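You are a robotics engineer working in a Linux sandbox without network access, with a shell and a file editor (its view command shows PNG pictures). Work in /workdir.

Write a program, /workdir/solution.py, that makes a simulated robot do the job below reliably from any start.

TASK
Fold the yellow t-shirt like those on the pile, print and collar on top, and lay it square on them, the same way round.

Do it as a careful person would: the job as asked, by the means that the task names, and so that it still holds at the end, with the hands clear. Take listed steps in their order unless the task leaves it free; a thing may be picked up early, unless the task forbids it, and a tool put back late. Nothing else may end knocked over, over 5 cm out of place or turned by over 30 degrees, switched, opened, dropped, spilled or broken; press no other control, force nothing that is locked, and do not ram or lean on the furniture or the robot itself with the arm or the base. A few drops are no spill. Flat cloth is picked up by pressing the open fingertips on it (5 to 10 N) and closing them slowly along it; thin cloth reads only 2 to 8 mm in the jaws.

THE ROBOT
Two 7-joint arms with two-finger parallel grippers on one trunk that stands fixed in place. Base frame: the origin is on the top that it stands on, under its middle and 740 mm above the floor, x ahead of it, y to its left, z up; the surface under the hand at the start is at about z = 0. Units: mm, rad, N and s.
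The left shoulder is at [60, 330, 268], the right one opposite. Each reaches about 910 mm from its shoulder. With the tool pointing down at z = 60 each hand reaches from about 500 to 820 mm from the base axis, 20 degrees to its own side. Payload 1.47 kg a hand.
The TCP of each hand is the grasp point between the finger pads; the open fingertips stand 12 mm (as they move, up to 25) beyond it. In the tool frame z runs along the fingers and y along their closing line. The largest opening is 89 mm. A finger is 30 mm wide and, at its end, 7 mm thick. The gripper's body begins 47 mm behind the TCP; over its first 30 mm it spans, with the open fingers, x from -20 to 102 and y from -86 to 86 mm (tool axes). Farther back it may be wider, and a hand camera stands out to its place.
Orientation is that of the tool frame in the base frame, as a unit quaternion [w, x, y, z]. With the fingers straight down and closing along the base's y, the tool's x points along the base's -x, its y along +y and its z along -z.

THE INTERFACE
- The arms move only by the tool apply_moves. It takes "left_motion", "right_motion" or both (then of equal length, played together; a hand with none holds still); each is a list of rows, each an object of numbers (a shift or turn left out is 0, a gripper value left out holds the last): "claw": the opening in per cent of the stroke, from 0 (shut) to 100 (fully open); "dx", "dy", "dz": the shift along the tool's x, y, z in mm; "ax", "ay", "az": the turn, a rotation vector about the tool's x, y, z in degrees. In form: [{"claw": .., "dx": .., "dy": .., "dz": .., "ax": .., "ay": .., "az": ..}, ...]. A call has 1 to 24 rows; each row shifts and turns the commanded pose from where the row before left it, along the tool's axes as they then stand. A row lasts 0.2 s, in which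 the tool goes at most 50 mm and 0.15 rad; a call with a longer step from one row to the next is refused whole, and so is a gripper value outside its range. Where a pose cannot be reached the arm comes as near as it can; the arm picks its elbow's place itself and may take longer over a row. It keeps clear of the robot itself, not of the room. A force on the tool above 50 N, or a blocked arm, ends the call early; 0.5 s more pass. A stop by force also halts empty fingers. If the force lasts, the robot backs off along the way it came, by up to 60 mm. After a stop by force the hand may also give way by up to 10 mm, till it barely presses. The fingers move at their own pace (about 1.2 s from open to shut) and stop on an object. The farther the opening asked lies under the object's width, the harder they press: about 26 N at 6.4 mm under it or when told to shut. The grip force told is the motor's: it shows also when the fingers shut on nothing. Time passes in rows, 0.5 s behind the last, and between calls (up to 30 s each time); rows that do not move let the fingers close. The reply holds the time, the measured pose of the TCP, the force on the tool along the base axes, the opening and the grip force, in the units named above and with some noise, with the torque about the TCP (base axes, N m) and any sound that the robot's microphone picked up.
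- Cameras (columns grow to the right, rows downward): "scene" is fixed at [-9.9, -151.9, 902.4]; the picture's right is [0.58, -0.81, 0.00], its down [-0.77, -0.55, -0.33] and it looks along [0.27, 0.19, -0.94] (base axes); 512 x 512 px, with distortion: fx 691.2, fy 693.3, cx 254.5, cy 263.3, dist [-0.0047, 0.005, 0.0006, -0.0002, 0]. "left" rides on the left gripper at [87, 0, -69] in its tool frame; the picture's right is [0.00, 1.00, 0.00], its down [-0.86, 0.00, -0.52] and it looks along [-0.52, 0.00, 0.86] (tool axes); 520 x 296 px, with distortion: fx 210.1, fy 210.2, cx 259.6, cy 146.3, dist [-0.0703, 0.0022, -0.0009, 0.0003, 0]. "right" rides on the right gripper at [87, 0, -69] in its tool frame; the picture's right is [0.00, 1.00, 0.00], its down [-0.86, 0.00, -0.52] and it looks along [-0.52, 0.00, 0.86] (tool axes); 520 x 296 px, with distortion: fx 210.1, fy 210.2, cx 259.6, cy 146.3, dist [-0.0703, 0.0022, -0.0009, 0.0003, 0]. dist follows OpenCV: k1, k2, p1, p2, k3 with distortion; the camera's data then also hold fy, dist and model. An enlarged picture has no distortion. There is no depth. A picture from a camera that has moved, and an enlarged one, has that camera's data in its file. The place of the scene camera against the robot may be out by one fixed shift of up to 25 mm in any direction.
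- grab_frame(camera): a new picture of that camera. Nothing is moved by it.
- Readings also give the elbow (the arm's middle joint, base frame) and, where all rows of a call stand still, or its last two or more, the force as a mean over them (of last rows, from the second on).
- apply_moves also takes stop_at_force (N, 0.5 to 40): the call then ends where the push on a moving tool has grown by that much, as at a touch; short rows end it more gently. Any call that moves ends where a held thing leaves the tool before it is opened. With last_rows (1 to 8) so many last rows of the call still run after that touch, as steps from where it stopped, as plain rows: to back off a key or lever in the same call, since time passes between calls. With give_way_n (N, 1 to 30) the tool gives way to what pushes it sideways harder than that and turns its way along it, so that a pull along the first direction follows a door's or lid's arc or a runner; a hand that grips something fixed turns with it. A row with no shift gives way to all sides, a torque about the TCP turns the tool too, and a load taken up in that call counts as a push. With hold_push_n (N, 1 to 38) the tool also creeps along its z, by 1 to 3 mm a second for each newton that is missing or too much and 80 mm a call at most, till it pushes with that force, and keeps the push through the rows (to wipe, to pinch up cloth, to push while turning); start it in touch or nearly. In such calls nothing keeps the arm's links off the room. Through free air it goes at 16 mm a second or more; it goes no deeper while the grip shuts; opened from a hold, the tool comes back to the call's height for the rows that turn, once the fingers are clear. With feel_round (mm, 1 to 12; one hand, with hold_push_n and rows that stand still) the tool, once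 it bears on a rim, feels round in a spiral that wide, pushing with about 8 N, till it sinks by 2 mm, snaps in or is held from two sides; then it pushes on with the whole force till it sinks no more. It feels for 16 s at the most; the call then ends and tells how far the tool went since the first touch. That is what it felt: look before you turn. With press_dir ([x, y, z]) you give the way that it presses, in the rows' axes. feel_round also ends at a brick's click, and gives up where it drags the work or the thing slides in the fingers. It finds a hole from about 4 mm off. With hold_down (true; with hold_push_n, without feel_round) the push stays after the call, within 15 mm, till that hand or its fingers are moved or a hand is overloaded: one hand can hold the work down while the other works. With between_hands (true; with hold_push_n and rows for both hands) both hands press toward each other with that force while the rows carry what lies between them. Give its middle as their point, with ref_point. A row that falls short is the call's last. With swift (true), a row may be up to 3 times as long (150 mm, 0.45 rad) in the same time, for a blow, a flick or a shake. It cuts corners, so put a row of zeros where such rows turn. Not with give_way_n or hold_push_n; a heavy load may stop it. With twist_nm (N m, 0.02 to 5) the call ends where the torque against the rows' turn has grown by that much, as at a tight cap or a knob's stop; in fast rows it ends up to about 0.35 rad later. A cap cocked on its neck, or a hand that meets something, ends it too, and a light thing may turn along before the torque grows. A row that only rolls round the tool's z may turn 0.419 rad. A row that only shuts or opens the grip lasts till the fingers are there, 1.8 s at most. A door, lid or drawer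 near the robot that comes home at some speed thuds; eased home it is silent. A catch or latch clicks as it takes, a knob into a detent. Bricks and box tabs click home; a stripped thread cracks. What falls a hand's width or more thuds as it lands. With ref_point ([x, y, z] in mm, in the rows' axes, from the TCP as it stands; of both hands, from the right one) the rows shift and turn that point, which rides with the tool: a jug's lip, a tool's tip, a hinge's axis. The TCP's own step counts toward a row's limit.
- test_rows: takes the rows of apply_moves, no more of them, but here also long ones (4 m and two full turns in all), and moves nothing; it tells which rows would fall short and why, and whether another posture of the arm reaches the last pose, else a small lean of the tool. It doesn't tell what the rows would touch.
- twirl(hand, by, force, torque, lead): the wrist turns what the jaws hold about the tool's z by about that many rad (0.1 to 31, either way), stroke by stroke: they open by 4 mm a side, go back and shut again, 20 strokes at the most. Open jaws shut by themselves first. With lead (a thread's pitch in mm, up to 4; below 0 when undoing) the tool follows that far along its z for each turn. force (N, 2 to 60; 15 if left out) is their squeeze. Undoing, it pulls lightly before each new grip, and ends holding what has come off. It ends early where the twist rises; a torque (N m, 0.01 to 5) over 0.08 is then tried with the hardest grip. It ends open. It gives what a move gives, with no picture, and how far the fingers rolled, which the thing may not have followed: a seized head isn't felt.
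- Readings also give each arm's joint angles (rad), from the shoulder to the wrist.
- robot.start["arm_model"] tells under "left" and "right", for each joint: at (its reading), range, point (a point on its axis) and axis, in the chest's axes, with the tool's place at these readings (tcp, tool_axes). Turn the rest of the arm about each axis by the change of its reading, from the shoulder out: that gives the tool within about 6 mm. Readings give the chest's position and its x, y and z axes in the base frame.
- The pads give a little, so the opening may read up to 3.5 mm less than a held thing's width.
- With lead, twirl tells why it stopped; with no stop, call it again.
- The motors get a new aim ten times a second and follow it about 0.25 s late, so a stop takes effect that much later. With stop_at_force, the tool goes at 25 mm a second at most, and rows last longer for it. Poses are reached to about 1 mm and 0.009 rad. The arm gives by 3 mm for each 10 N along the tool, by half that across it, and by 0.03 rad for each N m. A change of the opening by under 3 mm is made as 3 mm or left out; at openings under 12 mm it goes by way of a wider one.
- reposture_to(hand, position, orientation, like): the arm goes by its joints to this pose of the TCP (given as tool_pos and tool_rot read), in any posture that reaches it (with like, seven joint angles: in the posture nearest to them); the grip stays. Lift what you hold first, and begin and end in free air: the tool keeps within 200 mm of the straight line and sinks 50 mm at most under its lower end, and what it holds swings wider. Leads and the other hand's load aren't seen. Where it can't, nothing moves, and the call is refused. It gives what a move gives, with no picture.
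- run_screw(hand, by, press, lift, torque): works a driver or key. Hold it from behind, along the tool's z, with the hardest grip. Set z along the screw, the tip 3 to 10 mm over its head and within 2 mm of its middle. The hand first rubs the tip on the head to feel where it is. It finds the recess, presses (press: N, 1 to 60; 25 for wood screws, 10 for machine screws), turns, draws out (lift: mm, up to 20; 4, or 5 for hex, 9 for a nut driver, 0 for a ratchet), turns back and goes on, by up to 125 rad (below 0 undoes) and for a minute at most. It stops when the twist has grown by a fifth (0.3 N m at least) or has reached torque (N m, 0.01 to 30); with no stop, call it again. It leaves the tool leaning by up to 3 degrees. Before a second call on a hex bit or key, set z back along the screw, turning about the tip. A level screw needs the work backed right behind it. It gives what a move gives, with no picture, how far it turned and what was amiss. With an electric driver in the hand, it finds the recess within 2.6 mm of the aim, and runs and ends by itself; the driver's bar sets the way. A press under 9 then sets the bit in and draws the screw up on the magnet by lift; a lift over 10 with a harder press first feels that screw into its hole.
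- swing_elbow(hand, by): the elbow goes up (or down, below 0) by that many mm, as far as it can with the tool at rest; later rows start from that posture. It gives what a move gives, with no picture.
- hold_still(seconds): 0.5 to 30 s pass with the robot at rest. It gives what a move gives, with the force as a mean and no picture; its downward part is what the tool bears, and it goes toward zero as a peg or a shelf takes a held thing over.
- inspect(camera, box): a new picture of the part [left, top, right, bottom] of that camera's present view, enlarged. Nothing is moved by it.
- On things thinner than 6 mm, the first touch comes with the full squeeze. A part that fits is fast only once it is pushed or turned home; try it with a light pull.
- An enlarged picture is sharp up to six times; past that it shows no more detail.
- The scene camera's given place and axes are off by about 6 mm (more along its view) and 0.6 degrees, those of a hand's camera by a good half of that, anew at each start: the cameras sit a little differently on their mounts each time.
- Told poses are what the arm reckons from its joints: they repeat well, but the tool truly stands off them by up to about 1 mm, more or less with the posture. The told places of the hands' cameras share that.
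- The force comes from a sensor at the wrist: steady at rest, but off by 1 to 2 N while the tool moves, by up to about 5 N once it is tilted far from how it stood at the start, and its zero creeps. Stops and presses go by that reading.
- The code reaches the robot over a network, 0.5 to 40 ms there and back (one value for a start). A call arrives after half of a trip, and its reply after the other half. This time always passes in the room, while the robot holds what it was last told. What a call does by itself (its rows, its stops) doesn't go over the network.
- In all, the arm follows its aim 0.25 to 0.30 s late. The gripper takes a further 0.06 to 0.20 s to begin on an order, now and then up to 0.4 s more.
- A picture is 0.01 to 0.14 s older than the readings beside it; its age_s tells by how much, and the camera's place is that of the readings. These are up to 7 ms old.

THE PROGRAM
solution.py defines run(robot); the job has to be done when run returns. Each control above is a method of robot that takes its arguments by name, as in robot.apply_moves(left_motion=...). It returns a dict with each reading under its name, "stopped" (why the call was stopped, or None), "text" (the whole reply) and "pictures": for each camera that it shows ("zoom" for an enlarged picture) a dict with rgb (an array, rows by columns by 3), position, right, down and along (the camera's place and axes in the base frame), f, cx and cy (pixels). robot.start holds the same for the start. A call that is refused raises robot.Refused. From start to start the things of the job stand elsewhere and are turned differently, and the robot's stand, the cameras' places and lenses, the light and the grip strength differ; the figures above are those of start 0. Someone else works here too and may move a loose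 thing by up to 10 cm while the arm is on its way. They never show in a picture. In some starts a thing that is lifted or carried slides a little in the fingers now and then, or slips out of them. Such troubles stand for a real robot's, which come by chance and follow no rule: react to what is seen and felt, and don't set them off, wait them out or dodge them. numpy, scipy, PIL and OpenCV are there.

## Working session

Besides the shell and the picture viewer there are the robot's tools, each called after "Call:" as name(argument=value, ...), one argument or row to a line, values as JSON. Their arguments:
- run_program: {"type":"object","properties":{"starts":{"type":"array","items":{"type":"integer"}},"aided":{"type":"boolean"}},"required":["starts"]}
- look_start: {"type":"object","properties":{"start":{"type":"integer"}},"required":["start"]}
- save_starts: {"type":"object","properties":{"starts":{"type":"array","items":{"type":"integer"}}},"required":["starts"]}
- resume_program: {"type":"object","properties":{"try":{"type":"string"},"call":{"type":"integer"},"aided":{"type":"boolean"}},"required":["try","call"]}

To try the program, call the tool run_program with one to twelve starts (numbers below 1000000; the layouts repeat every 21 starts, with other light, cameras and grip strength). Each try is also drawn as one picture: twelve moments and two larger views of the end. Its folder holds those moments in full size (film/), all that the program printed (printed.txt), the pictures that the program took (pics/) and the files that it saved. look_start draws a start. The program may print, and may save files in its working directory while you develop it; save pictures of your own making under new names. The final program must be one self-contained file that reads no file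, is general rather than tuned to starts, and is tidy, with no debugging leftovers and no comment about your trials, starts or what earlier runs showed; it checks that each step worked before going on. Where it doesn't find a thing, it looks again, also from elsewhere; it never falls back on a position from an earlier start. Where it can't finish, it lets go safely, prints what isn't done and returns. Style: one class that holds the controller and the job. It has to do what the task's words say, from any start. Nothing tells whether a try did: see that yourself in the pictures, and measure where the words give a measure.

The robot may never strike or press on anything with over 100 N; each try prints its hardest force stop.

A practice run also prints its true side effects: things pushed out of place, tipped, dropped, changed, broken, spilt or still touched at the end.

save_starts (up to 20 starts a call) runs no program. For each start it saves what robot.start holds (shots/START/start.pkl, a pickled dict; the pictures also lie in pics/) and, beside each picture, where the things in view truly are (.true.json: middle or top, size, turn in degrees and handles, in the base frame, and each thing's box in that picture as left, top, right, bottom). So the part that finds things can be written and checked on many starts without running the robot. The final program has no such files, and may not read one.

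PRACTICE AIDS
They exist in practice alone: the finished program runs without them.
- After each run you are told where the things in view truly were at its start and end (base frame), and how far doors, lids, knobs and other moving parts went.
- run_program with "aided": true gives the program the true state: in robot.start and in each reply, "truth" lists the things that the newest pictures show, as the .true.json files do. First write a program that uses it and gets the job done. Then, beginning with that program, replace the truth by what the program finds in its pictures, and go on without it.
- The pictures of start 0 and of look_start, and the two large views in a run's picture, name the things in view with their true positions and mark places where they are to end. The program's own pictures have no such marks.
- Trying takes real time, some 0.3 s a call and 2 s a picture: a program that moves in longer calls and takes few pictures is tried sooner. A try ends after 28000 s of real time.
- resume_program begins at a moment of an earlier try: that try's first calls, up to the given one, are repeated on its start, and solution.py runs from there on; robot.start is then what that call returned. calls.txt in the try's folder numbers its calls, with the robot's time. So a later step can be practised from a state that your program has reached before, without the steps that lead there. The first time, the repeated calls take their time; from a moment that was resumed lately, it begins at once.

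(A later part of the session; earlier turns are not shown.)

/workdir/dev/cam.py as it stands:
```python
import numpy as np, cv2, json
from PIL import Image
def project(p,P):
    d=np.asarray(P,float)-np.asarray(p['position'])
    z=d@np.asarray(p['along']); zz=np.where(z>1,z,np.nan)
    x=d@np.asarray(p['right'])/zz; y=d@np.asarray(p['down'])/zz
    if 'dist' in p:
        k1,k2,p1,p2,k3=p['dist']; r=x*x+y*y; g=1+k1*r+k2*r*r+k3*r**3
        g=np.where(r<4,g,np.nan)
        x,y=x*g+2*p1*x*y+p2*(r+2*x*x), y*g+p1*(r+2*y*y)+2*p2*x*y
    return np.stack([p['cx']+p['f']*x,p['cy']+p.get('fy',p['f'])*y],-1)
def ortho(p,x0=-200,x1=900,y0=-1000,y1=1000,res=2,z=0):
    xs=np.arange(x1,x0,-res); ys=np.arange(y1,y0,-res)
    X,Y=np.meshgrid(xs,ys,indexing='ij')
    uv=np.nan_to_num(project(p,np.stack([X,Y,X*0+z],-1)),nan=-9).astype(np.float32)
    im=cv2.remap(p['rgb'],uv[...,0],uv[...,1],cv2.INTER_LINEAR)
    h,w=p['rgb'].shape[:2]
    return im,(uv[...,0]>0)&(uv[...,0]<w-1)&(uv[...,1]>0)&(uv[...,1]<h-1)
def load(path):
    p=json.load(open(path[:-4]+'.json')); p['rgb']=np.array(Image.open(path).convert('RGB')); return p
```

```bash
cd /workdir; sed -n 1,300p src/6_job.py
```

```text
    # ------------------------------------------------------------ room on the table

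    def pile_side(self, pile=None):
        return 1 if (pile or self.pile).centre[1] > 0 else -1

    def room(self, pile):
        """How far the free part of the table reaches toward the pile's side."""
        return np.min(self.pile_side(pile) * pile_corners(pile)[:, 1]) - 50

    def middle_line(self):
        return min(360.0, self.far - 185)

    def room_needed(self):
        return np.interp(self.middle_line(), [275, 350], [170, 135])

    def work_centre(self):
        """The middle of the place where the shirt is folded."""
        end = min(self.room(self.pile), SHIRT_LENGTH / 2)
        return np.array([self.middle_line(), self.pile_side() * (end - SHIRT_LENGTH / 2)])

    def wide_centre(self, reach):
        """The y about which the shirt may reach that far to either side."""
        return self.pile_side() * min(self.room(self.pile) - reach, 0)

    # ------------------------------------------------------------------- spreading

    def trail(self, cloth, tip):
        """Lifts the shirt by one corner and draws it out, so that its lowest corner trails."""
        place, jaws = self.nip(cloth, tip)
        middle = np.array([min(390.0, self.far - 130), self.wide_centre(285)])
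        choices = []
        for hand in sorted(HANDS, key=lambda hand: length(SHOULDER[hand][:2] - place - [0, 0])):
            for way in (-SIDE[hand], SIDE[hand]):
                start = middle - [0, 250 * way]
                course = [(place, 130), ((place + start) / 2, 400), (start, 540), (start + [0, 170 * way], 350),
                          (start + [0, 370 * way], 150), (start + [0, 530 * way], 25)]
                points = [{hand: Way(above(*point), bias=0.4)} for point in course]
                choices.append([self.approach({hand: (place, jaws)}), points, self.leaving(points[-1])])
        grasp, draw, retreat = self.best_plan(choices, self.pile)
        self.pinch(grasp, 50)
        self.glide(draw)
        end = self.aim[next(iter(draw))][:2]
        self.release(retreat)
        self.spot = middle
        return end

    def stretch(self, most):
        """Draws the hands apart until the cloth between them is taut. Returns how far each went."""
        before = {hand: self.aim[hand].copy() for hand in HANDS}
        outward = direction((before["left"] - before["right"]) * [1, 1, 0, 0, 0, 0])
        self.glide({hand: [before[hand] + SIDE[hand] * most * outward] for hand in HANDS}, 10, stop_at_force=2.5)
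        return length((self.aim["left"] - self.aim["right"])[:2]) / 2 - length((before["left"] - before["right"])[:2]) / 2

    def spread(self, cloth, tips):
        """Lifts the shirt by two corners, pulls it taut and lays it down away from the robot."""
        spots = dict(zip(HANDS, sorted((self.nip(cloth, tip) for tip in tips), key=lambda spot: -spot[0][1])))
        apart = spots["left"][0] - spots["right"][0]
        centre, line, span = spots["right"][0] + apart / 2, heading(apart), length(apart)
        jaws = [spots[hand][1] - line for hand in HANDS]
        end = min(self.far - 35, 515.0)
        start = max(end - 280, 235.0)
        y = self.wide_centre(245)
        wide = max(span, 460.0)

        def both(x, z, width):
            return self.pair(np.array([x, y]), z, 90, width, jaws, 0.02, bias=0.4)

        grasp, lift, lay, retreat = self.best_plan([[
            self.approach(spots),
            [self.pair(centre, 120, line, span - 10, jaws), both(350, 380, span - 10)],
            [both(x, z, wide) for x, z in ((350, 380), (start, 340), (start, 295), (start + 170, 140), (end, 22))],
            self.leaving(both(end, 22, wide), (10, 0)),
        ]], self.pile)
        self.pinch(grasp)
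        self.glide(lift)
        self.stretch(max(490 - span, 30) / 2)
        slack = (wide - (self.aim["left"][1] - self.aim["right"][1])) / 2 + 3
        shifts = {hand: (0, -SIDE[hand] * slack) for hand in HANDS}
        self.glide(self.shifted(lay, shifts), 38)
        held = [self.aim[hand][:2] for hand in HANDS]
        self.release(self.shifted(retreat, shifts))
        self.spot = np.array([end - 150, y])
        return held

    def laying(self, cloth, hem, face_up):
        """The ways to lift the shirt by its hem and lay it print down across the table."""
        body = self.hem_lie(hem).axis
        inward = across(body)
        places = [self.nip(cloth, corner, 33)[0] for corner in hem]
        centre, span = np.mean(places, axis=0), length(places[1] - places[0]) - 2
        goal = Lie(self.work_centre(), np.array([0.0, self.pile_side()]))
        choices = []
        for order in (1, -1):
            line = 90 + wrap(heading(order * inward) - 90)
            if abs(line - 90) > 115:
                continue
            last = 90 + wrap(heading(order * across(goal.axis)) + 180 * face_up - 90)
            jaws = (45 * order, -45 * order)
            spots = {hand: (place, line + turn) for hand, place, turn in zip(HANDS, places[::-order], jaws)}
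            crest = np.clip(centre + 170 * body, [330, -200], [420, 200])
            lift = [self.pair(centre + 35 * body, 120, line, span, jaws),
                    self.pair((centre + 35 * body + crest) / 2, 330, line, span, jaws)]
            turn = self.wheel((crest, placed(goal, SHIRT_LENGTH / 2 + 30, 0)), 455, (line, last), span, jaws)
            lay = [self.pair(placed(goal, SHIRT_LENGTH / 2 - back, 0), z, last, span, jaws)
                   for back, z in ((-30, 425), (-10, 390), (175, 225), (305, 90), (375, 30))]
            lay.append(self.pair(placed(goal, 15 - SHIRT_LENGTH / 2, 0), 16, last, span, jaws, 0.3, 0.2 * goal.axis))
            cost = abs(line - last) + abs(line - 90)
            choices.append((cost, [self.approach(spots), lift + turn[:1], turn[1:], lay,
                                   self.leaving(lay[-1], -8 * goal.axis)]))
        return [stages for _, stages in sorted(choices, key=lambda choice: choice[0])]

    def lay_out(self, cloth, hem, face_up):
        grasp, lift, turn, lay, retreat = self.best_plan(self.laying(cloth, hem, face_up), self.pile)
        self.pinch(grasp)
        self.glide(lift, 40)
        self.glide(turn, 30)
        self.settle(1.5)
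        self.glide(lay, 34)
        self.release(retreat)
        self.spot = self.work_centre()

    @staticmethod
    def sleeve_tips(cloth, held):
        """The tips of both sleeves, of a shirt that was laid down by a sleeve and a hem's corner."""
        lie = Lie(np.mean(held, axis=0), across(direction(held[0] - held[1])))
        free = cloth.outline[local(lie, cloth.outline)[:, 0].argmax()]
        end = max(held, key=lambda place: length(place - free))
        return [free, cloth.outline[(cloth.outline @ (end - free)).argmax()]]

    def flatten(self):
        """Works on the shirt until it lies spread and print down. Returns the cloth and its lie."""
        trails, spreads, held, face_up = 0, 0, [], False
        for _ in range(SPREAD_MOVES):
            cloth = self.make_room()
            hem = self.find_hem(cloth)
            ends = self.far_ends(cloth)
            shows_print = len(cloth.printed) * CELL ** 2 > 150
            try:
                if hem:
                    lie = self.spread_lie(cloth, hem)
                    if lie and not shows_print and self.lies_ready(lie):
                        return cloth, lie
                    if shows_print:
                        base = self.hem_lie(hem)
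                        face_up = local(base, cloth.printed)[:, 0].mean() < local(base, cloth.points)[:, 0].max() - 40
                    self.lay_out(cloth, hem, face_up)
                    trails, spreads, held, face_up = 0, 0, [], False
                elif 0 < spreads < 3:
                    held = self.spread(cloth, self.sleeve_tips(cloth, held))
                    spreads, face_up = spreads + 1, not shows_print
                elif trails >= 2 and length(ends[0] - ends[1]) > 440:
                    held = self.spread(cloth, ends)
                    trails, spreads = 0, 1
                else:
                    origin = held[0] if len(held) == 1 else cloth.points.mean(0)
                    held = [self.trail(cloth, cloth.outline[length(cloth.outline - origin).argmax()])]
                    trails, spreads = trails + 1, 0
            except Mishap as mishap:
                self.note(mishap)
                self.recover()
        raise Mishap("the shirt would not lie flat")

    def lies_ready(self, lie):
        middle = placed(lie, SHIRT_LENGTH / 2, 0)
        return lie.axis[1] * self.pile_side() > 0.96 and (abs(middle - self.work_centre()) < [35, 60]).all()

    def note(self, *words):
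        pass

    # --------------------------------------------------------------------- folding

    def crease_seen(self, hand, lie, side, along):
        """How far off the middle the crease lies beside a hand that holds a flap, or None."""
        yellow, _, table = self.colours([self.robot.grab_frame(camera=hand)["pictures"][hand]], 8.0)
        edge = self.cells[ndimage.binary_opening(yellow) & ndimage.binary_dilation(table, iterations=3)]
        points = local(lie, edge) * [1, side]
        points = points[(abs(points[:, 0] - along) < 35) & (points[:, 1] > 55) & (points[:, 1] < 150)]
        return np.median(points[:, 1]) + 2 if len(points) > 15 else None

    def turning(self, starts, ways, inward, jaws, top=22.0):
        """The stages that pinch a flap at starts {hand: place} and turn it over by ways {hand: distance}."""
        arc = [{hand: Way(above(start + share * ways[hand] * inward, rise * ways[hand] + z), jaws, 0.5,
                          -lean * inward, 3.0) for hand, start in starts.items()}
               for share, rise, z, lean in ((0.15, 0.26, 5, 0.1), (0.5, 0.42, 12, 0.2), (0.87, 0.2, top - 4, 0.3),
                                            (1, 0, top, 0.3))]
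        spots = {hand: (start, jaws) for hand, start in starts.items()}
        return [self.approach(spots), arc, self.leaving(arc[-1], 45 * inward, 0)]

    def flap(self, cloth, lie, side):
        """Where a hand is to pinch each part of one side that is not yet turned over, and its crease."""
        points = local(lie, cloth.outline[cloth.outline[:, 0] < self.far - 4]) * [1, side]
        corner = [0, (self.edges(lie, cloth, 30, 60) * side).max()]
        sleeve = points[points[:, 0] > 220]
        sleeve = sleeve[(sleeve @ [0.4, 0.92]).argmax()]
        return {hand: (self.nip(cloth, placed(lie, along, side * aside), 34)[0], self.pile.width / 2 + wider)
                for hand, (along, aside), wider in zip(HANDS[::-self.pile_side()], (corner, sleeve), (-1, 4))
                if aside > self.pile.width / 2 + 40}

    def fold_side(self, flap, lie, side):
        """Turns one side over onto the back, and draws it on until its crease lies right."""
        inward = -side * across(lie.axis)
        starts = {hand: place - 6 * inward for hand, (place, _) in flap.items()}
        picks = {hand: local(lie, start + 17 * inward) * [1, side] for hand, start in starts.items()}
        ways = {hand: max(2 * (picks[hand][1] - crease) - SIDE_BEND - 20, 35) + 17 for hand, (_, crease) in flap.items()}
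        grasp, turn, retreat = self.best_plan([self.turning(starts, ways, inward, heading(inward))], self.pile)
        self.pinch(grasp, 40, inward)
        self.glide(turn, 25)
        shifts = {}
        for hand, (_, crease) in flap.items():
            seen = self.crease_seen(hand, lie, side, np.clip(picks[hand][0] + 20, 50, 350))
            shifts[hand] = inward * (20 if seen is None else np.clip(2 * (seen - crease), -10, 60))
            self.note("crease", hand, picks[hand], seen, crease)
        self.glide(self.shifted({hand: path[-1:] for hand, path in turn.items()}, shifts), 15)
        self.release(self.shifted(retreat, shifts), 35)

    def tuck(self, lie, along, side, edge, beyond):
        """Turns in a tip that sticks out beyond the strip's edge."""
        inward = -side * across(lie.axis)
        start = placed(lie, along, side * (edge + max(beyond - 10, 11)))
        hands = sorted(HANDS, key=lambda hand: length(SHOULDER[hand][:2] - start))
        choices = [self.turning({hand: start}, {hand: 2 * beyond + 35}, inward, heading(lie.axis)) for hand in hands]
        grasp, turn, retreat = self.best_plan(choices, self.pile)
        self.pinch(grasp)
        self.glide(turn, 25)
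        self.release(retreat, 35)

    def strip_lie(self, cloth, lie):
        """The middle line of the strip, and its edges row by row."""
        for _ in range(2):
            sides = np.array([self.edges(lie, cloth, row - 5, row + 5) for row in ROWS])
            first, second = (np.median(half.mean(1)) for half in np.array_split(sides, 2))
            start, end = (placed(lie, half.mean(), aside) for half, aside in zip(np.array_split(ROWS, 2), (first, second)))
            lie = Lie(start, direction(end - start))
            lie = Lie(placed(lie, np.percentile(local(lie, cloth.points)[:, 0], 1) - 4, 0), lie.axis)
        return lie, np.array([self.edges(lie, cloth, row - 5, row + 5) for row in ROWS]) * [-1, 1]

    def fold_sides(self, cloth, lie):
        """Folds the spread shirt into a strip as wide as the pile. Returns the cloth and its lie."""
        first = 1 if across(lie.axis)[0] > 0 else -1
        for side in (first, -first):
            for _ in range(3):
                flap = self.flap(cloth, lie, side)
                if not flap:
                    break
                with suppress(Miss):
                    self.fold_side(flap, lie, side)
                cloth = self.see_shirt()
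        return self.tidy(cloth, lie)

    def tidy(self, cloth, lie):
        """Turns in what sticks out of the strip, and checks its shape."""
        for attempt in range(4):
            lie, halves = self.strip_lie(cloth, lie)
            self.note("strip", *halves[::3].T.round())
            edge = np.median(halves[len(ROWS) // 2:], axis=0)
            row, column = np.unravel_index((halves - edge).argmax(), halves.shape)
            beyond = halves[row, column] - edge[column]
            if beyond < 10 or attempt == 3:
                break
            with suppress(Miss):
                self.tuck(lie, ROWS[row], 2 * column - 1, edge[column], beyond)
            cloth = self.see_shirt()
        widths = np.percentile(halves.sum(1), [25, 90]) - self.pile.width
        total = local(lie, cloth.points)[:, 0].max()
        self.note("strip widths", widths, "length", total, "neck", self.neck(cloth, lie))
        if widths[0] < -24 or widths[1] > 24 or abs(total - SHIRT_LENGTH) > 25 or abs(self.neck(cloth, lie)) > 20:
            raise Mishap("the sides did not fold evenly")
        return cloth, lie

    def neck(self, cloth, lie):
        """How far aside the middle between the collar's two corners lies."""
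        points = local(lie, cloth.points)
        corners = []
        for side in (-1, 1):
            heights = points @ [1, 0.15 * side] - 100 * (side * points[:, 1] < 10)
            corners.append(points[heights > heights.max() - 4, 1].mean())
        return np.mean(corners)

    def halve(self, cloth, lie):
        """Turns the shoulders over onto the hem."""
        neck = self.neck(cloth, lie)
        low, high = self.edges(lie, cloth, SHIRT_LENGTH - 70, SHIRT_LENGTH - 45)
        asides = neck + np.array([-1, 1]) * np.clip(min(high - neck, neck - low) - 10, 62, 70)
        alongs = self.top_edge(lie, cloth, asides) - 8
        starts = [placed(lie, *pick) for pick in zip(alongs, asides)]
        ways = 2 * alongs - alongs.mean() - 24
        self.note("halve", alongs, asides)
        choices = [self.turning(dict(zip(HANDS, starts[::order])), dict(zip(HANDS, ways[::order])),
                                -lie.axis, heading(lie.axis), 24) for order in (1, -1)]
        grasp, turn, retreat = self.best_plan(choices, self.pile)
        self.pinch(grasp, 36)
        self.glide(turn, 28)
        self.release(retreat, 35)
        self.spot = placed(lie, SHIRT_LENGTH / 4, 0)

    def packet_in(self, cloth, lie):
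        """The halved shirt, with its middle line from the fold toward the collar; checks its shape."""
        for _ in range(2):
            start, end = np.percentile(local(lie, cloth.points)[:, 0], [0.5, 99.9])
            if abs(end - start - self.pile.length) > 40:
```

```bash
cd /workdir; sed -n 300,570p src/6_job.py
```

```text
            if abs(end - start - self.pile.length) > 40:
                raise Mishap("the halved shirt has the wrong length")
            lie = Lie(placed(lie, start, 0), lie.axis)
            rows = np.arange(20, end - start - 40, 10)
            sides = np.array([self.edges(lie, cloth, row - 5, row + 5) for row in rows])
            slope, middle = np.polyfit(rows - rows.mean(), sides.mean(1), 1)
            asides = middle + np.arange(-65, 66, 10)
            tilt, fold = np.polyfit(asides - middle, -self.top_edge(Lie(lie.origin, -lie.axis), cloth, -asides), 1)
            axis = unit(heading(lie.axis) + np.degrees(slope - tilt) / 2)
            lie = Lie(placed(lie, rows.mean(), middle) - (rows.mean() - fold) * axis, axis)
        size = np.array([end - start, np.percentile(np.diff(sides), 80)]) - [self.pile.length, self.pile.width]
        mark = local(lie, cloth.printed).mean(0) if len(cloth.printed) * CELL ** 2 > 3000 else None
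        self.note("packet", size, "crooked", np.degrees(slope + tilt), "print", mark, "neck", self.neck(cloth, lie))
        if mark is None or abs(mark[1]) > 20 or not ((size > [-16, -16]) & (size < [28, 26])).all():
            raise Mishap("the halved shirt is not neat")
        total = local(lie, cloth.points)[:, 0].max()
        asides = self.edges(lie, cloth, total - 65, total - 40) + [15, -15]
        picks = np.array([[self.top_edge(lie, cloth, asides).min() - 12, aside] for aside in asides])
        self.note("picks", picks.ravel(), total, self.top_edge(lie, cloth, asides))
        return Packet(lie, picks, total)

    def stacking(self, packet, pile):
        """The stages that lift the packet by its open end and lay it on a pile."""
        lie, picks, total = packet
        last = 90 + wrap(pile.collar, 180)
        order = 1 if abs(wrap(last - pile.collar - 90)) < 90 else -1
        line = 90 + wrap(heading(order * across(lie.axis)) - 90)
        line = line if abs(line - last) < 180 else line - 360 * np.sign(line - last)
        places = [placed(lie, *pick) for pick in picks[::-order]]
        centre, span = np.mean(places, axis=0), length(places[0] - places[1]) + 2
        along, aside = np.mean(picks, axis=0)
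        target = Lie(placed(pile_lie(pile), -total / 2, aside), unit(pile.collar))
        hang = along - 19
        jaws = (90, 90)
        crest = centre - 90 * lie.axis
        lift = [self.pair(centre - 40 * lie.axis, 90, line, span, jaws)]
        lift += self.wheel((crest, placed(target, -15, 0)), pile.top + hang + 60, (line, last), span, jaws)
        lay = [self.pair(placed(target, share * hang, 0), pile.top + rise * hang + 26, last, span, jaws, firm,
                         -lean * target.axis, 2)
               for share, rise, firm, lean in ((-0.08, 0.88, 0.1, 0), (0.3, 0.68, 0.1, 0.1), (0.7, 0.36, 0.3, 0.3),
                                               (1, 0, 0.5, 0.5))]
        spots = {hand: (place, line + turn) for hand, place, turn in zip(HANDS, places, jaws)}
        return [self.approach(spots), lift[:1], lift[1:], lay, self.leaving(lay[-1], 48 * target.axis, 0)]

    def stack(self, packet):
        """Takes the packet through all its layers beside the collar, and lays it on the pile."""
        grasp, peel, lift, lay, retreat = self.best_plan([self.stacking(packet, self.pile)], self.pile)
        self.pinch(grasp, 46, -packet.lie.axis, 2.6)
        self.glide(peel, 25)
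        self.stacked = True
        self.glide(lift, 30)
        self.settle(1.0)
        self.glide(lay, 20)
        self.peek()
        self.release(retreat, 35)

    def lies_square(self):
        """Whether the shirt lies on the pile with its print in place and nothing sticking out."""
        pile, lie = self.pile, pile_lie(self.pile)
        view = self.look(above(pile.centre, pile.top), 0, 470.0)[1]
        mark = self.print_centre(view, pile.top + 28, pile.centre)
        if mark is None:
            return False
        mask = self.blobs(self.solid(*self.colours(view, pile.top + 20)[:2]), 0)[0]
        points = local(lie, self.cells[mask])
        beyond = np.array([-points.min(0), points.max(0)]) - [pile.length / 2, pile.width / 2]
        off = local(lie, mark) - pile.mark
        self.note("square", beyond.ravel(), "print off", off)
        return (beyond < [22, 18]).all() and (abs(off) < [28, 16]).all()

    def take_away(self, places, z, goal):
        """Pinches the shirt at the first of some places that gives a hold, and sets it down elsewhere."""
        for place in places:
            hands = sorted(HANDS, key=lambda hand: length(SHOULDER[hand][:2] - (place + goal) / 2))
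            choices = [[self.approach({hand: (place, jaws)}, z)] for hand in hands for jaws in (90, 0)]
            with suppress(Mishap):
                self.pinch(self.best_plan(choices, None)[0], 50)
                self.set_down(goal)
                break
        self.recover()
        self.stacked = False

    def peek(self):
        for hand in HANDS:
            self.robot.grab_frame(camera=hand)

    # ------------------------------------------------------------ sliding the pile

    @staticmethod
    def slanting(pile, shift):
        """The heading into the side of the pile that a shift needs pushed, and the shift's angle to it."""
        slant = wrap(heading(shift) - pile.collar, 90)
        return heading(shift) - slant, slant

    def shoving(self, pile, shift):
        """The stages for either hand, and the claw, to push the pile straight by a shift."""
        face, slant = self.slanting(pile, shift)
        inward = unit(face)
        depth, breadth = (pile.length, pile.width)[::1 if abs(wrap(face - pile.collar, 180)) < 45 else -1]
        offset = np.clip(-depth / 2 * np.tan(np.radians(slant)), 50 - breadth / 2, breadth / 2 - 50)
        claw = min(100.0, (breadth - 2 * abs(offset) - 40) / STROKE * 100)
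        touch = pile.centre - (depth / 2 + np.interp(claw, [50, 100], [13, 9])) * inward + offset * across(inward)
        low = np.interp(claw, [50, 75, 100], [9, 5.5, -1])
        course = [(touch - 45 * inward, 120), (touch - 28 * inward, low), (touch, low), (touch + shift, low),
                  (touch + shift - 25 * inward, low), (touch + shift - 50 * inward, 130)]
        reaches = {hand: length(np.array([touch, touch + shift]) - SHOULDER[hand][:2]).max() for hand in HANDS}
        hands = [hand for hand in sorted(HANDS, key=reaches.get) if reaches[hand] < 820]
        ways = [[{hand: Way(above(*point), face + 90, 10.0, 0.4 * inward, 20.0)} for point in course] for hand in hands]
        return [[points[:2], points[2:4], points[4:]] for points in ways], claw

    def shove(self, shift):
        """Pushes the pile by its lowest shirt with both open fingers, and sees where it went."""
        choices, claw = self.shoving(self.pile, shift)
        reach, push, leave = self.best_plan(choices, None)
        self.home = self.pile.centre if self.home is None else self.home
        self.hover(reach, claw)
        self.glide(reach, 30)
        try:
            self.glide(push, 18, stop_at_force=25)
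        finally:
            self.glide(self.shifted(leave, {hand: (self.aim[hand] - push[hand][-1])[:2] for hand in push}), 30)
        self.pile = self.pile._replace(centre=self.pile.centre + shift)
        self.check_pile()

    def can_shove(self, pile, shift, cloth=None):
        for share in np.linspace(0.1, 1, 10):
            moved = pile._replace(centre=pile.centre + share * shift)
            gaps = [(pile_distance(place, COLUMNS[:, :2]) - COLUMNS[:, 2]).min() for place in (moved, pile)]
            if gaps[0] < min(gaps[1], 8) or moved.centre[0] > max(self.far - 110, pile.centre[0]):
                return False
            if cloth and share > 0.3 and pile_distance(moved, cloth.outline[::4]).min() < 15:
                return False
        return any(self.plan(stages, None).strain < EASY for stages in self.shoving(pile, shift)[0])

    def pushes(self, pile, shift):
        """The one or two straight pushes that shift the pile, or None."""
        routes = [[shift]]
        for face, first, second in product((0, 90), *[(0, -12, 12, -24, 24)] * 2):
            ways = np.array([unit(pile.collar + face + first), unit(pile.collar + face + 90 + second)])
            routes.append([leg for leg in np.linalg.solve(ways.T, shift)[:, None] * ways if length(leg) > 12])
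        slants = [np.array([self.slanting(pile, leg)[1] for leg in route]) for route in routes]
        for index in np.argsort([np.sum(1 + (slant / 20) ** 4) for slant in slants]):
            route = routes[index]
            if route and abs(slants[index]).max() < 31 and all(
                    self.can_shove(pile._replace(centre=pile.centre + sum(route[:step])), leg)
                    for step, leg in reversed(list(enumerate(route)))):
                return route
        return None

    def can_stack(self, pile):
        """Whether both hands reach over a pile with ease."""
        picks = np.array([[pile.length - 15, -76], [pile.length - 15, 76]])
        _, _, lift, lay, retreat = self.stacking(Packet(pile_lie(pile), picks, pile.length + 10), pile)
        return self.plan([lift[-1:], lay, retreat], pile).strain < EASY

    def pile_shift(self, cloth):
        """A push that brings the pile beside the work place, within reach of both hands, or None."""
        pile, options = self.pile, []
        for face, slant, way in product(range(0, 360, 90), range(-30, 31, 5), range(40, 520, 20)):
            shift = way * unit(pile.collar + face + slant)
            moved = pile._replace(centre=pile.centre + shift)
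            ideal = [min(360.0, self.far - 135), 345 * self.pile_side(moved)]
            if self.room(moved) >= self.room_needed() + 10 and length(moved.centre - ideal) < 170:
                options.append((length(moved.centre - ideal) / 50 + way / 300 + (slant / 20) ** 4, moved))
        tried = []
        for _, moved in sorted(options, key=lambda option: option[0]):
            shift = moved.centre - pile.centre
            if any(length(shift - other) < 25 for other in tried):
                continue
            tried.append(shift)
            if self.can_shove(pile, shift, cloth) and self.can_stack(moved) and self.pushes(moved, -shift):
                return shift
        return None

    def make_room(self):
        """Slides the pile off the work place if it stands there. Returns the cloth as it then lies."""
        for _ in range(4):
            cloth = self.see_shirt()
            if self.room(self.pile) >= self.room_needed() - 10:
                return cloth
            shift = self.pile_shift(cloth)
            if shift is not None:
                self.shove(shift)
            else:
                aside = np.sign(self.pile.centre[1] - self.spot[1])
                self.take_away([self.spot], 0.0, np.array([self.middle_line(), self.pile.centre[1] + 330 * aside]))
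        raise Mishap("there is no room to fold")

    def bring_pile(self, cloth, packet):
        """Sees where the pile is, and slides it nearer if both hands cannot reach it."""
        self.check_pile()
        for _ in range(3):
            if self.can_stack(self.pile) and self.plan(self.stacking(packet, self.pile), self.pile).strain < BEARABLE:
                return
            shift = self.pile_shift(cloth)
            if shift is None:
                return
            self.shove(shift)

    def return_pile(self):
        """Slides the pile back to where it stood."""
        for _ in range(5):
            if self.home is None or length(self.home - self.pile.centre) < 20:
                return
            route = self.pushes(self.pile, self.home - self.pile.centre)
            if route is None:
                break
            self.shove(route[0])
        if length(self.home - self.pile.centre) > 40:
            raise Mishap("the pile is not back in its place")

    # --------------------------------------------------------------------- the job

    def fold(self):
        """Folds the shirt from however it lies. Returns the cloth and the packet."""
        cloth, lie = self.fold_sides(*self.flatten())
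        for _ in range(3):
            with suppress(Miss):
                self.halve(cloth, lie)
                break
            cloth = self.see_shirt()
        cloth = self.see_shirt()
        return cloth, self.packet_in(cloth, Lie(lie.origin, -lie.axis))

    def fold_and_stack(self):
        """One go at the whole job. Raises Mishap unless the shirt ends square on the pile."""
        if self.stacked:
            places = [placed(pile_lie(self.pile), along, 0) for along in (40, -50, 0)]
            self.take_away(places, self.pile.top + 12, self.work_centre())
        cloth, packet = self.fold()
        self.bring_pile(cloth, packet)
        for _ in range(3):
            with suppress(Miss):
                self.stack(packet)
                break
            packet = self.packet_in(self.see_shirt(), packet.lie)
        if not (self.stacked and self.lies_square()):
            raise Mishap("the shirt does not lie square on the pile")

    def run(self):
        undone = []
        for _ in range(ROUNDS):
            try:
                if self.pile is None:
                    self.find_pile()
                self.fold_and_stack()
                undone = []
                break
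            except Mishap as mishap:
                undone = [mishap]
                self.note("MISHAP", mishap)
                with suppress(Mishap):
                    self.recover()
        for step in (self.return_pile, self.rest):
            try:
                step()
            except Mishap as mishap:
                undone.append(mishap)
        print("Not done: " + "; ".join(map(str, undone)) if undone else "The shirt lies folded on the pile.")


def run(robot):
    ShirtFolder(robot).run()
```

```bash
cd /workdir; cat solution.py; cat dev/devjob.py; cat dev/steps.py; cat dev/replay.py; cat dev/offline.py; cat dev/ed.py; cat dev/build.sh; ls dev runs | head -150
```

```text
import sys; sys.path.insert(0,'/workdir/dev')
from devjob import *
def run(robot):
    import job; job.ROUNDS=1; job.SPREAD_MOVES=10
    j=Dev(robot)
    try: j.run()
    except Exception: j.note(traceback.format_exc()); raise
    j.look(above(j.pile.centre,80),0,470.0); j.rest()
import sys,time,pickle,glob,os,traceback
sys.path.insert(0,'/workdir/dev')
from job import *
np.set_printoptions(precision=1,suppress=True,linewidth=200)
class Proxy:
    def __init__(s,robot,n=0): s._r=robot; s.n=n; s.Refused=robot.Refused; s.start=robot.start; s.truth=robot.start.get('truth'); s.t=0
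    def __getattr__(s,name):
        f=getattr(s._r,name)
        def g(**k):
            s.n+=1; r=f(**k)
            if r.get('truth') and r.get('pictures'): s.truth=r['truth']
            s.t=r.get('t',s.t)
            return r
        return g
STATE=('far','ends','pile','home','spot','aim','holding','extra','stacked')
class Dev(ShirtFolder):
    def __init__(s,robot,resume=None):
        s.t0=time.time(); s.extra={}
        super().__init__(Proxy(robot,resume[1] if resume else 0))
        if resume:
            f=glob.glob('/workdir/runs/%s_*/state_%03d.pkl'%resume)[0]
            for k,v in pickle.load(open(f,'rb')).items(): setattr(s,k,v)
    def save(s):
        pickle.dump({k:getattr(s,k) for k in STATE if hasattr(s,k)},open('state_%03d.pkl'%s.robot.n,'wb'))
    def note(s,*w):
        if getattr(s,'plans',0): w=w+('plans',*s.plans[-4:]); s.plans=[]
        with open('log.txt','a') as f: print(f'[{time.time()-s.t0:.0f}s t={s.robot.t:.0f} c{s.robot.n}]',*w,file=f)
    def command(s,name,**k):
        super().command(name,**k)
        q=s.now
        extra=[l for l in q['text'].split('\n') if not l.startswith(('left_','right_','chest','t:')) and 'joints allow' not in l and 'as much as was asked' not in l]
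        with open('moves.txt','a') as f:
            print(f'[{time.time()-s.t0:.0f}s t={s.robot.t:.0f} c{s.robot.n}]',name,{a:(len(b) if 'motion' in a else b) for a,b in k.items() if a not in('position','orientation','like')},*[f"{h[0]}:{np.round(s.measured(h)).astype(int).tolist()} F{q[h+'_wrist_force']} T{q[h+'_wrist_torque']} o{q[h+'_opening']} q3={q[h+'_joint angles'][2]:.1f} e{np.round(q[h+'_elbow']).astype(int).tolist()}" for h in HANDS],q['stopped'] or '',extra or '',file=f)
    def shirt_truth(s):
        return next((t for t in s.robot.truth or [] if t['name']=='yellow t-shirt'),None)
    def snap(s,hand,*a):
        p=super().snap(hand,*a); t=s.shirt_truth()
        n=len(glob.glob('pics/*.png'))
        pickle.dump(dict(picture=p[-1],view=p,truth=s.robot.truth,far=s.far,ends=s.ends,pile=s.pile),open('snap_%03d.pkl'%s.robot.n,'wb'))
        if t: s.note('  true',np.round(t['own_corners'])[:,:3].astype(int).tolist(),'neck',t['neck'],t['lies_open'])
        return p
    def plan(s,*a):
        p=super().plan(*a); s.plans=getattr(s,'plans',[])+[f'{p.cost:.0f}/{p.strain:.2f}']; return p
def traced(name,save=False):
    def f(s,*a,**k):
        if save: s.save()
        s.note('>',name,*[np.round(x) if isinstance(x,np.ndarray) else x for x in a if not isinstance(x,(Cloth,dict))])
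        r=getattr(ShirtFolder,name)(s,*a,**k)
        if name in('find_pile','check_pile'): s.note('  pile',s.pile,round(s.far),np.round(s.ends))
        if name=='see_shirt': s.note('  area',len(r.points)*4,'print',len(r.printed)*4)
        if name=='stretch': s.note('  span',length((s.aim['left']-s.aim['right'])[:2]).round(),s.now['stopped'])
        if name=='pinch': s.note('  grip',[s.now[h+'_opening'] for h in a[0]])
        return r
    setattr(Dev,name,f)
for n in 'find_pile check_pile see_shirt return_pile'.split(): traced(n,True)
for n in 'halve tuck trail spread stretch lay_out fold_side stack shove bring_pile pinch take_away set_down'.split(): traced(n)
"steps.py RUN... : the last look before each action"
import sys,glob,re,subprocess
args=[]
for r in sys.argv[1:]:
    if '=' in r: args.append(r); continue
    for d in sorted(glob.glob('/workdir/runs/%s'%r)):
        ns=[m for m in re.findall(r'c(\d+)\]   area',open(d+'/log.txt').read())]
        args.append(d.split('/')[-1]+':'+','.join(ns))
subprocess.run(['python3','/workdir/dev/snaps.py',*args])
import sys,pickle,glob; sys.path.insert(0,'/workdir/dev')
from offline import *
class Rep(Off):
    def load(s,run,n):
        f=glob.glob('/workdir/runs/%s*/snap_%03d.pkl'%(run,n))[0]
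        d=pickle.load(open(f,'rb')); s.far,s.ends=d['far'],d['ends']; s.pile=Pile(*d['pile']); s.view=d.get('view',[d['picture']]); s.truth=d['truth']; return s.view
    def look(s,*a): return 'left',s.view
    def note(s,*w): print(*w)
    def cloth(s,run,n): return s.cloth_in(s.load(run,n))
import sys,time; sys.path.insert(0,'/workdir/dev')
import job
from job import *
from cam import load
np.set_printoptions(precision=2,suppress=True,linewidth=170)
A=lambda *a:np.array(a,float)
LAY={0:(680,-900,600,265,-425,-96),1:(675,-620,880,204,-80,-104),2:(565,-510,990,221,534,91),3:(565,-715,780,318,348,111),4:(565,-790,685,351,310,89),5:(560,-800,700,326,253,120),6:(565,-480,1010,218,549,61),7:(565,-700,800,326,321,91),8:(665,-585,890,259,-148,-62),9:(565,-405,1100,290,692,75),10:(580,-900,590,277,111,79),11:(560,-700,800,364,349,76),12:(670,-790,700,287,-416,-79),13:(515,-450,1050,213,640,83),14:(530,-650,850,296,491,98),15:(462,-595,895,290,512,81),16:(565,-600,900,268,455,80),17:(565,-600,900,277,402,97),18:(565,-650,850,328,388,73),19:(462,-795,700,274,281,82),20:(562,-900,600,263,88,105)}
class Off(ShirtFolder):
    def __init__(s,k=4):
        s.cells = ORIGIN + CELL * np.moveaxis(np.indices(GRID), 0, -1)
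        f,a,b,x,y,t=LAY[k]; s.far=f; s.ends=(a,b); s.pile=Pile(A(x,y),wrap(t+90),213,180,53); s.home=None; s.stacked=False; s.holding=set(); s.aim={h:s.rest_pose(h) for h in HANDS}; s.log=[]
    def plan(s,st,pile):
        p=super().plan(st,pile); s.log.append((p,pile)); return p
    def pinch(s,*a): pass
    def peek(s): pass
    def settle(s,t): pass
    def hover(s,*a): pass
    def glide(s,p,*a,**k):
        for h in p: s.aim[h]=np.array(p[h][-1])
    def release(s,*a): pass
    def command(s,*a,**k): pass
    def stretch(s,m): pass
    def check_pile(s): pass
    def crease_seen(s,*a): pass
    def report(s,tag,verbose=.45):
        from why import why
        out=f"{tag}:"+','.join(f"{p.cost:.0f}/{p.strain:.2f}" for p,_ in s.log)
        if s.log and min(p.strain for p,_ in s.log)>verbose:
            p,pile=min(s.log,key=lambda a:a[0].strain); p=p._replace(paths={h:np.vstack([q[h] for q in p.paths]) for h in p.paths[0]})
            out+='\n   '+why(s,p,pile,vars(job))+'\n  '
        s.log=[]; return out
    def shape(s,poly):
        m=np.zeros(GRID,np.uint8); cv2.fillPoly(m,[((np.array(poly)-ORIGIN)/CELL)[:,::-1].astype(np.int32)],1)
        c=cv2.findContours(m,cv2.RETR_EXTERNAL,cv2.CHAIN_APPROX_NONE)[0][0]
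        return Cloth(s.cells[m>0],ORIGIN+CELL*c[:,0,::-1],[])
    def tee(s,lie,half):
        return s.shape([placed(lie,t,a) for t,a in half]+[placed(lie,t,-a) for t,a in half[::-1]])
FLAT=[(0,159),(240,159),(250,190),(350,190),(385,135),(425,58),(418,10)]
STRIP=[(0,90),(405,90),(425,58),(418,10)]
PACKET=[(203,90),(405,90),(425,58),(418,10)]
SLEEVED=[(0,159),(240,159),(300,240),(320,230)]
def attempt(f,*a):
    try: return f(*a)
    except Mishap as m: print('MISHAP',m)
if __name__=='__main__':
  for k in map(int,sys.argv[1:]):
    t=time.time(); j=Off(k); o=[f'== {k}']; s=j.pile_side()
    hy={1:200,8:180}.get(k,j.pile.centre[1]-s*330); heap=j.shape([A(300,hy)+110*unit(a) for a in range(0,360,30)])
    j.heap=heap; j.spot=A(300,hy); j.see_shirt=lambda:j.heap
    def ta(pl,z,g): j.heap=j.shape([g+110*unit(a) for a in range(0,360,30)]); j.spot=g; o.append(f'aside {g}')
    j.take_away=ta
    if j.room(j.pile)<j.room_needed(): attempt(j.make_room); o.append(j.report(f'bring {j.pile.centre.round()}'))
    s=j.pile_side(); w=j.work_centre(); o.append(f'work {w}')
    attempt(j.trail,heap,A(200,hy+40)); o.append(j.report('trail'))
    y=j.wide_centre(285); x=min(390,j.far-130); long=j.shape([(x,y-260),(x+60,y),(x,y+250),(x-60,y)])
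    for e in j.far_ends(long): attempt(j.trail,long,e); o.append(j.report('trail'))
    attempt(j.spread,long,j.far_ends(long)); o.append(j.report('spread'))
    end=min(j.far-35,515); y=j.wide_centre(245); c=j.tee(Lie(A(max(end-300,215),y),A(1,0)),SLEEVED)
    for q in (1,-1): attempt(j.spread,c,[A(max(end-290,200),y+q*120),A(end,y-q*240)]); o.append(j.report('spread2'))
    for up in (True,False): attempt(j.lay_out,c,j.find_hem(c),up); o.append(j.report('lay'))
    for d in (s,):
        lie=Lie(w-A(0,d*212),A(0,d)); c=j.tee(lie,FLAT); hem=j.find_hem(c); l2=j.spread_lie(c,hem)
        attempt(j.lay_out,c,hem,True); o.append(j.report('\n flip'))
        for q in (1,-1): attempt(j.fold_side,j.flap(c,l2,q),l2,q); o.append(j.report('fold'))
        j.see_shirt=lambda:j.tee(lie,PACKET); attempt(j.halve,j.tee(lie,STRIP),lie); o.append(j.report('halve'))
        l3=Lie(placed(lie,400,0),-lie.axis); pk=j.packet_in(j.tee(l3,PACKET)._replace(printed=np.tile(placed(l3,270,0),(1000,1))),l3); j.bring_pile(j.tee(l3,PACKET),pk); attempt(j.stack,pk); o.append(j.report(f'stack {j.pile.centre.round()}'))
        if j.home is not None: o.append(f'back {j.pushes(j.pile,j.home-j.pile.centre)}'); attempt(j.return_pile); j.log=[]
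    print(' '.join(o),f'{time.time()-t:.0f}s',flush=True)
def sub(f,a,b):
    f='/workdir/src/'+f if '/' not in f else f
    s=open(f).read(); assert s.count(a)==1,(f,a,s.count(a)); open(f,'w').write(s.replace(a,b))
def between(f,a,b,new):
    f='/workdir/src/'+f if '/' not in f else f
    s=open(f).read(); i=s.index(a); k=s.index(b,i); open(f,'w').write(s[:i]+new+s[k:])
cd /workdir; cat src/1_head.py src/2_init.py src/3_plan.py src/4_move.py src/5_see.py src/6_job.py > dev/job.py
dev:
__pycache__
base.py
brief.sh
build.sh
cam.py
devjob.py
ed.py
grid.py
job.py
join.py
kin.py
last.sh
lib.py
masks.py
multi.py
offline.py
replay.py
result.py
shapes.py
sheet.py
snaps.py
steps.py
why.py

runs:
002_start1
004_start0
005_start4
006_start0
006_start1
006_start10
006_start13
006_start14
006_start2
006_start3
006_start4
006_start5
006_start6
006_start7
006_start9
007_start4
008_start4
009_start4
010_start4
011_start4
012_start4
013_start4
014_start4
015_start4
016_start4
017_start4
018_start4
019_start4
020_start4
021_start4
022_start4
023_start4
024_start4
025_start4
026_start4
027_start4
028_start4
029_start4
030_start4
031_start4
032_start4
033_start4
034_start4
035_start4
036_start4
037_start4
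038_start4
039_start0
039_start1
039_start10
039_start13
039_start15
039_start19
039_start2
039_start3
039_start5
039_start6
039_start8
039_start9
```

```bash
cd /workdir; cat dev/snaps.py; python3 dev/steps.py 039_start3 039_start6 039_start13 res=3; cut -c1-220 runs/039_start3/log.txt
```

```text
"snaps.py 'RUNGLOB:n1,n2|all' ... [box=x0,x1,y0,y1] [res=2] : top views of the program's looks"
import sys,glob,pickle; sys.path.insert(0,'/workdir/dev')
from cam import *
box=(60,640,-420,380); res=2; z=3; files=[]
for a in sys.argv[1:]:
    if a.startswith('box='): box=[int(v) for v in a[4:].split(',')]
    elif a.startswith('res='): res=float(a[4:])
    elif a.startswith('z='): z=float(a[2:])
    else:
        r,_,ns=a.partition(':')
        for d in sorted(glob.glob('/workdir/runs/%s'%(r if 'start' in r else r+'*'))):
            fs=sorted(glob.glob(d+'/snap_*.pkl'))
            if ns.startswith('s'): fs=eval('fs[%s]'%ns[1:].replace('..',':'))
            elif ns: fs=[f for f in fs if str(int(f[-7:-4])) in ns.split(',')]
            files+=fs
ims=[]; x0,x1,y0,y1=box
px=lambda p:(int((y1-p[1])/res),int((x1-p[0])/res))
for f in files:
    d=pickle.load(open(f,'rb')); im=ortho(d['picture'],*box,res,z)[0].copy()
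    for x in range(-(-x0//100)*100,x1,100): im[px((x,0))[1]-1,::5]=255
    for y in range(-(-y0//100)*100,y1,100): im[::5,px((0,y))[0]-1]=255 if y else (255,0,0)
    for t in d['truth'] or []:
        if 'own_corners' in t:
            for n,p in zip('HHSSN',t['own_corners']+[t['neck']]): cv2.putText(im,n,(px(p)[0]-4,px(p)[1]+4),0,.4,(255,0,0),1)
    cv2.putText(im,f.split('/')[-2].replace('_start','s')+' c'+f[-7:-4],(4,14),0,.45,(255,255,255),1); ims.append(im)
cols=max(1,1650//ims[0].shape[1])
while len(ims)>cols and len(ims)%cols: ims.append(ims[0]*0)
Image.fromarray(np.vstack([np.hstack(ims[i:i+cols]) for i in range(0,len(ims),cols)])).save('/workdir/tmp/a.png')
[1s t=1 c1] > find_pile
[29s t=18 c11]   true [[235, 18, 1], [281, -31, 1], [310, -61, 5], [172, 72, 1]] neck [280.0, -97.0, 1.0] 0.24
[33s t=19 c14]   true [[235, 18, 1], [281, -31, 1], [310, -61, 5], [172, 72, 1]] neck [280.0, -97.0, 1.0] 0.24
[34s t=19 c14]   pile Pile(centre=array([327.4, 350.7]), collar=np.float64(-157.96377182006836), length=np.float64(214.99772388532585), width=np.float64(180.6869193640489), top=np.float64(52.370987186354334), mark=array(
[34s t=19 c14] > see_shirt
[41s t=23 c17]   true [[235, 18, 1], [281, -31, 1], [310, -61, 5], [172, 72, 1]] neck [280.0, -97.0, 1.0] 0.24
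[42s t=23 c17]   area 33852 print 0
[42s t=23 c17] > trail [142.  94.]
[43s t=23 c17] > pinch 50 plans 1/0.00
[105s t=32 c21]   grip [6.8]
[288s t=46 c25] > see_shirt
[305s t=54 c30]   true [[353, -156, 23], [464, -31, 2], [426, -62, 1], [402, -396, 29]] neck [401.0, -256.0, 23.0] 0.3
[306s t=54 c30]   area 43772 print 0
[306s t=54 c30] > trail [460. -20.]
[306s t=54 c30] > pinch 50 plans 0/0.00
[413s t=66 c34]   grip [4.4]
[528s t=79 c38] > see_shirt
[535s t=83 c42]   true [[443, -65, 2], [400, 176, 2], [352, -152, 28], [452, -231, 12]] neck [311.0, -172.0, 15.0] 0.38
[535s t=83 c42]   area 54324 print 5860
[535s t=83 c42] > spread [array([394., 194.]), array([ 440., -248.])]
[536s t=83 c42] > pinch plans 1/0.00
[575s t=96 c47]   grip [3.6, 4.0]
[605s t=99 c48] > stretch 40.417644436043844
[622s t=101 c49]   span 480.0 None
[689s t=111 c54] > see_shirt
[699s t=118 c59]   true [[383, -26, 2], [525, 164, 2], [240, 14, 5], [523, -309, 12]] neck [343.0, -226.0, 2.0] 0.64
[700s t=118 c59]   area 93676 print 6108
[700s t=118 c59] > spread [array([242.,  14.]), array([ 542., -320.])]
[700s t=118 c59] > pinch plans 1/0.00
[734s t=130 c64]   grip [3.6, 6.1]
[766s t=134 c65] > stretch 37.355907696605755
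[782s t=135 c66]   span 454.0 stopped in row 4 (right hand): the force on the tool changed by as much as was asked; the commanded pose now lies on the row's line, as far along as the tool got
[882s t=143 c69] > see_shirt
[892s t=150 c74]   true [[242, -231, 2], [240, 60, 9], [513, 141, 10], [528, -303, 23]] neck [456.0, -105.0, 6.0] 0.71
[892s t=150 c74]   area 104596 print 56
[892s t=150 c74] > lay_out [array([ 233.7, -237.6]), array([238.1,  72.5])] False
[893s t=150 c74] > pinch plans 7/0.01
[940s t=161 c79]   grip [2.9, 2.9]
[1253s t=184 c90] > see_shirt
[1262s t=190 c95]   true [[511, -240, 2], [224, -250, 7], [161, 64, 2], [533, 49, 8]] neck [388.0, 165.0, 2.0] 0.91
[1263s t=190 c95]   area 137384 print 0
[1263s t=190 c95] > fold_side Lie(origin=array([ 370.3, -247.1]), axis=array([0., 1.])) -1
[1263s t=190 c95] > pinch 40 [-1.  0.] plans 5/0.03
[1301s t=201 c100]   grip [3.6, 4.8]
[1327s t=203 c102] crease right [ 25.5 121.8] 101.83576753183658 89.34345968202445
[1330s t=203 c103] crease left [333.7 148.7] 114.1431535509225 94.34345968202445
[1371s t=207 c106] > see_shirt
[1389s t=214 c111]   true [[421, -251, 14], [224, -251, 5], [161, 64, 2], [411, 44, 22]] neck [388.0, 164.0, 2.0] 0.74
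[1389s t=214 c111]   area 109544 print 0
[1389s t=214 c111] > fold_side Lie(origin=array([ 370.3, -247.1]), axis=array([0., 1.])) 1
[1390s t=214 c111] > pinch 40 [ 1. -0.] plans 3/0.01
[1429s t=224 c116]   grip [4.0, 3.6]
[1468s t=227 c118] crease right [ 14.2 123.6] 107.90050639835785 89.34345968202445
[1471s t=227 c119] crease left [328.8 182. ] 98.57199092298522 94.34345968202445
[1519s t=232 c122] > see_shirt
[1532s t=239 c127]   true [[424, -252, 14], [323, -256, 18], [383, 69, 34], [417, 41, 23]] neck [388.0, 163.0, 2.0] 0.54
[1532s t=239 c127]   area 79556 print 0
[1532s t=239 c127] strip [90. 91. 91. 94. 95. 93. 92. 93. 92. 92. 97. 98.] [86. 90. 91. 94. 95. 95. 96. 95. 95. 92. 91. 93.]
[1532s t=239 c127] strip widths [3.6 9.5] length 437.82927613765287 neck -15.83975717238313
[1532s t=239 c127] > halve Lie(origin=array([ 381. , -254.9]), axis=array([-0.,  1.]))
[1532s t=239 c127] halve [413.  418.3] [-85.8  54.2]
[1533s t=239 c127] > pinch 36 plans 105/8.69 9/0.01
[1601s t=254 c134] > see_shirt
[1613s t=260 c139]   true [[424, -252, 14], [323, -256, 18], [384, 68, 34], [417, 39, 23]] neck [384.0, 158.0, 2.0] 0.54
[1613s t=260 c139]   area 79104 print 0
[1613s t=260 c139] > halve Lie(origin=array([ 381. , -254.9]), axis=array([-0.,  1.]))
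[1613s t=260 c139] halve [407.1 406.4] [-82.6  57.4]
[1614s t=260 c139] > pinch 36 plans 110/9.09 11/0.04
[1687s t=275 c146] > see_shirt
[1697s t=282 c151]   true [[423, -249, 14], [316, -251, 18], [387, 76, 32], [416, 42, 23]] neck [385.0, 162.0, 2.0] 0.55
[1698s t=282 c151]   area 80232 print 0
[1698s t=282 c151] > halve Lie(origin=array([ 381. , -254.9]), axis=array([-0.,  1.]))
[1698s t=282 c151] halve [411.1 414.3] [-83.3  56.7]
[1699s t=282 c151] > pinch 36 plans 106/8.81 9/0.01
[1762s t=297 c158] > see_shirt
[1772s t=304 c163]   true [[422, -248, 14], [315, -251, 18], [388, 79, 31], [417, 43, 23]] neck [385.0, 163.0, 2.0] 0.55
[1773s t=304 c163]   area 80352 print 0
[1773s t=304 c163] > see_shirt
[1774s t=304 c165]   true [[422, -248, 14], [315, -251, 18], [388, 79, 31], [417, 43, 23]] neck [385.0, 163.0, 2.0] 0.55
[1774s t=304 c165]   area 80332 print 0
[1774s t=304 c165] MISHAP the halved shirt has the wrong length
[1774s t=304 c165] > return_pile
[1783s t=311 c170]   true [[422, -248, 14], [315, -251, 18], [388, 79, 31], [417, 43, 23]] neck [385.0, 163.0, 2.0] 0.55
```

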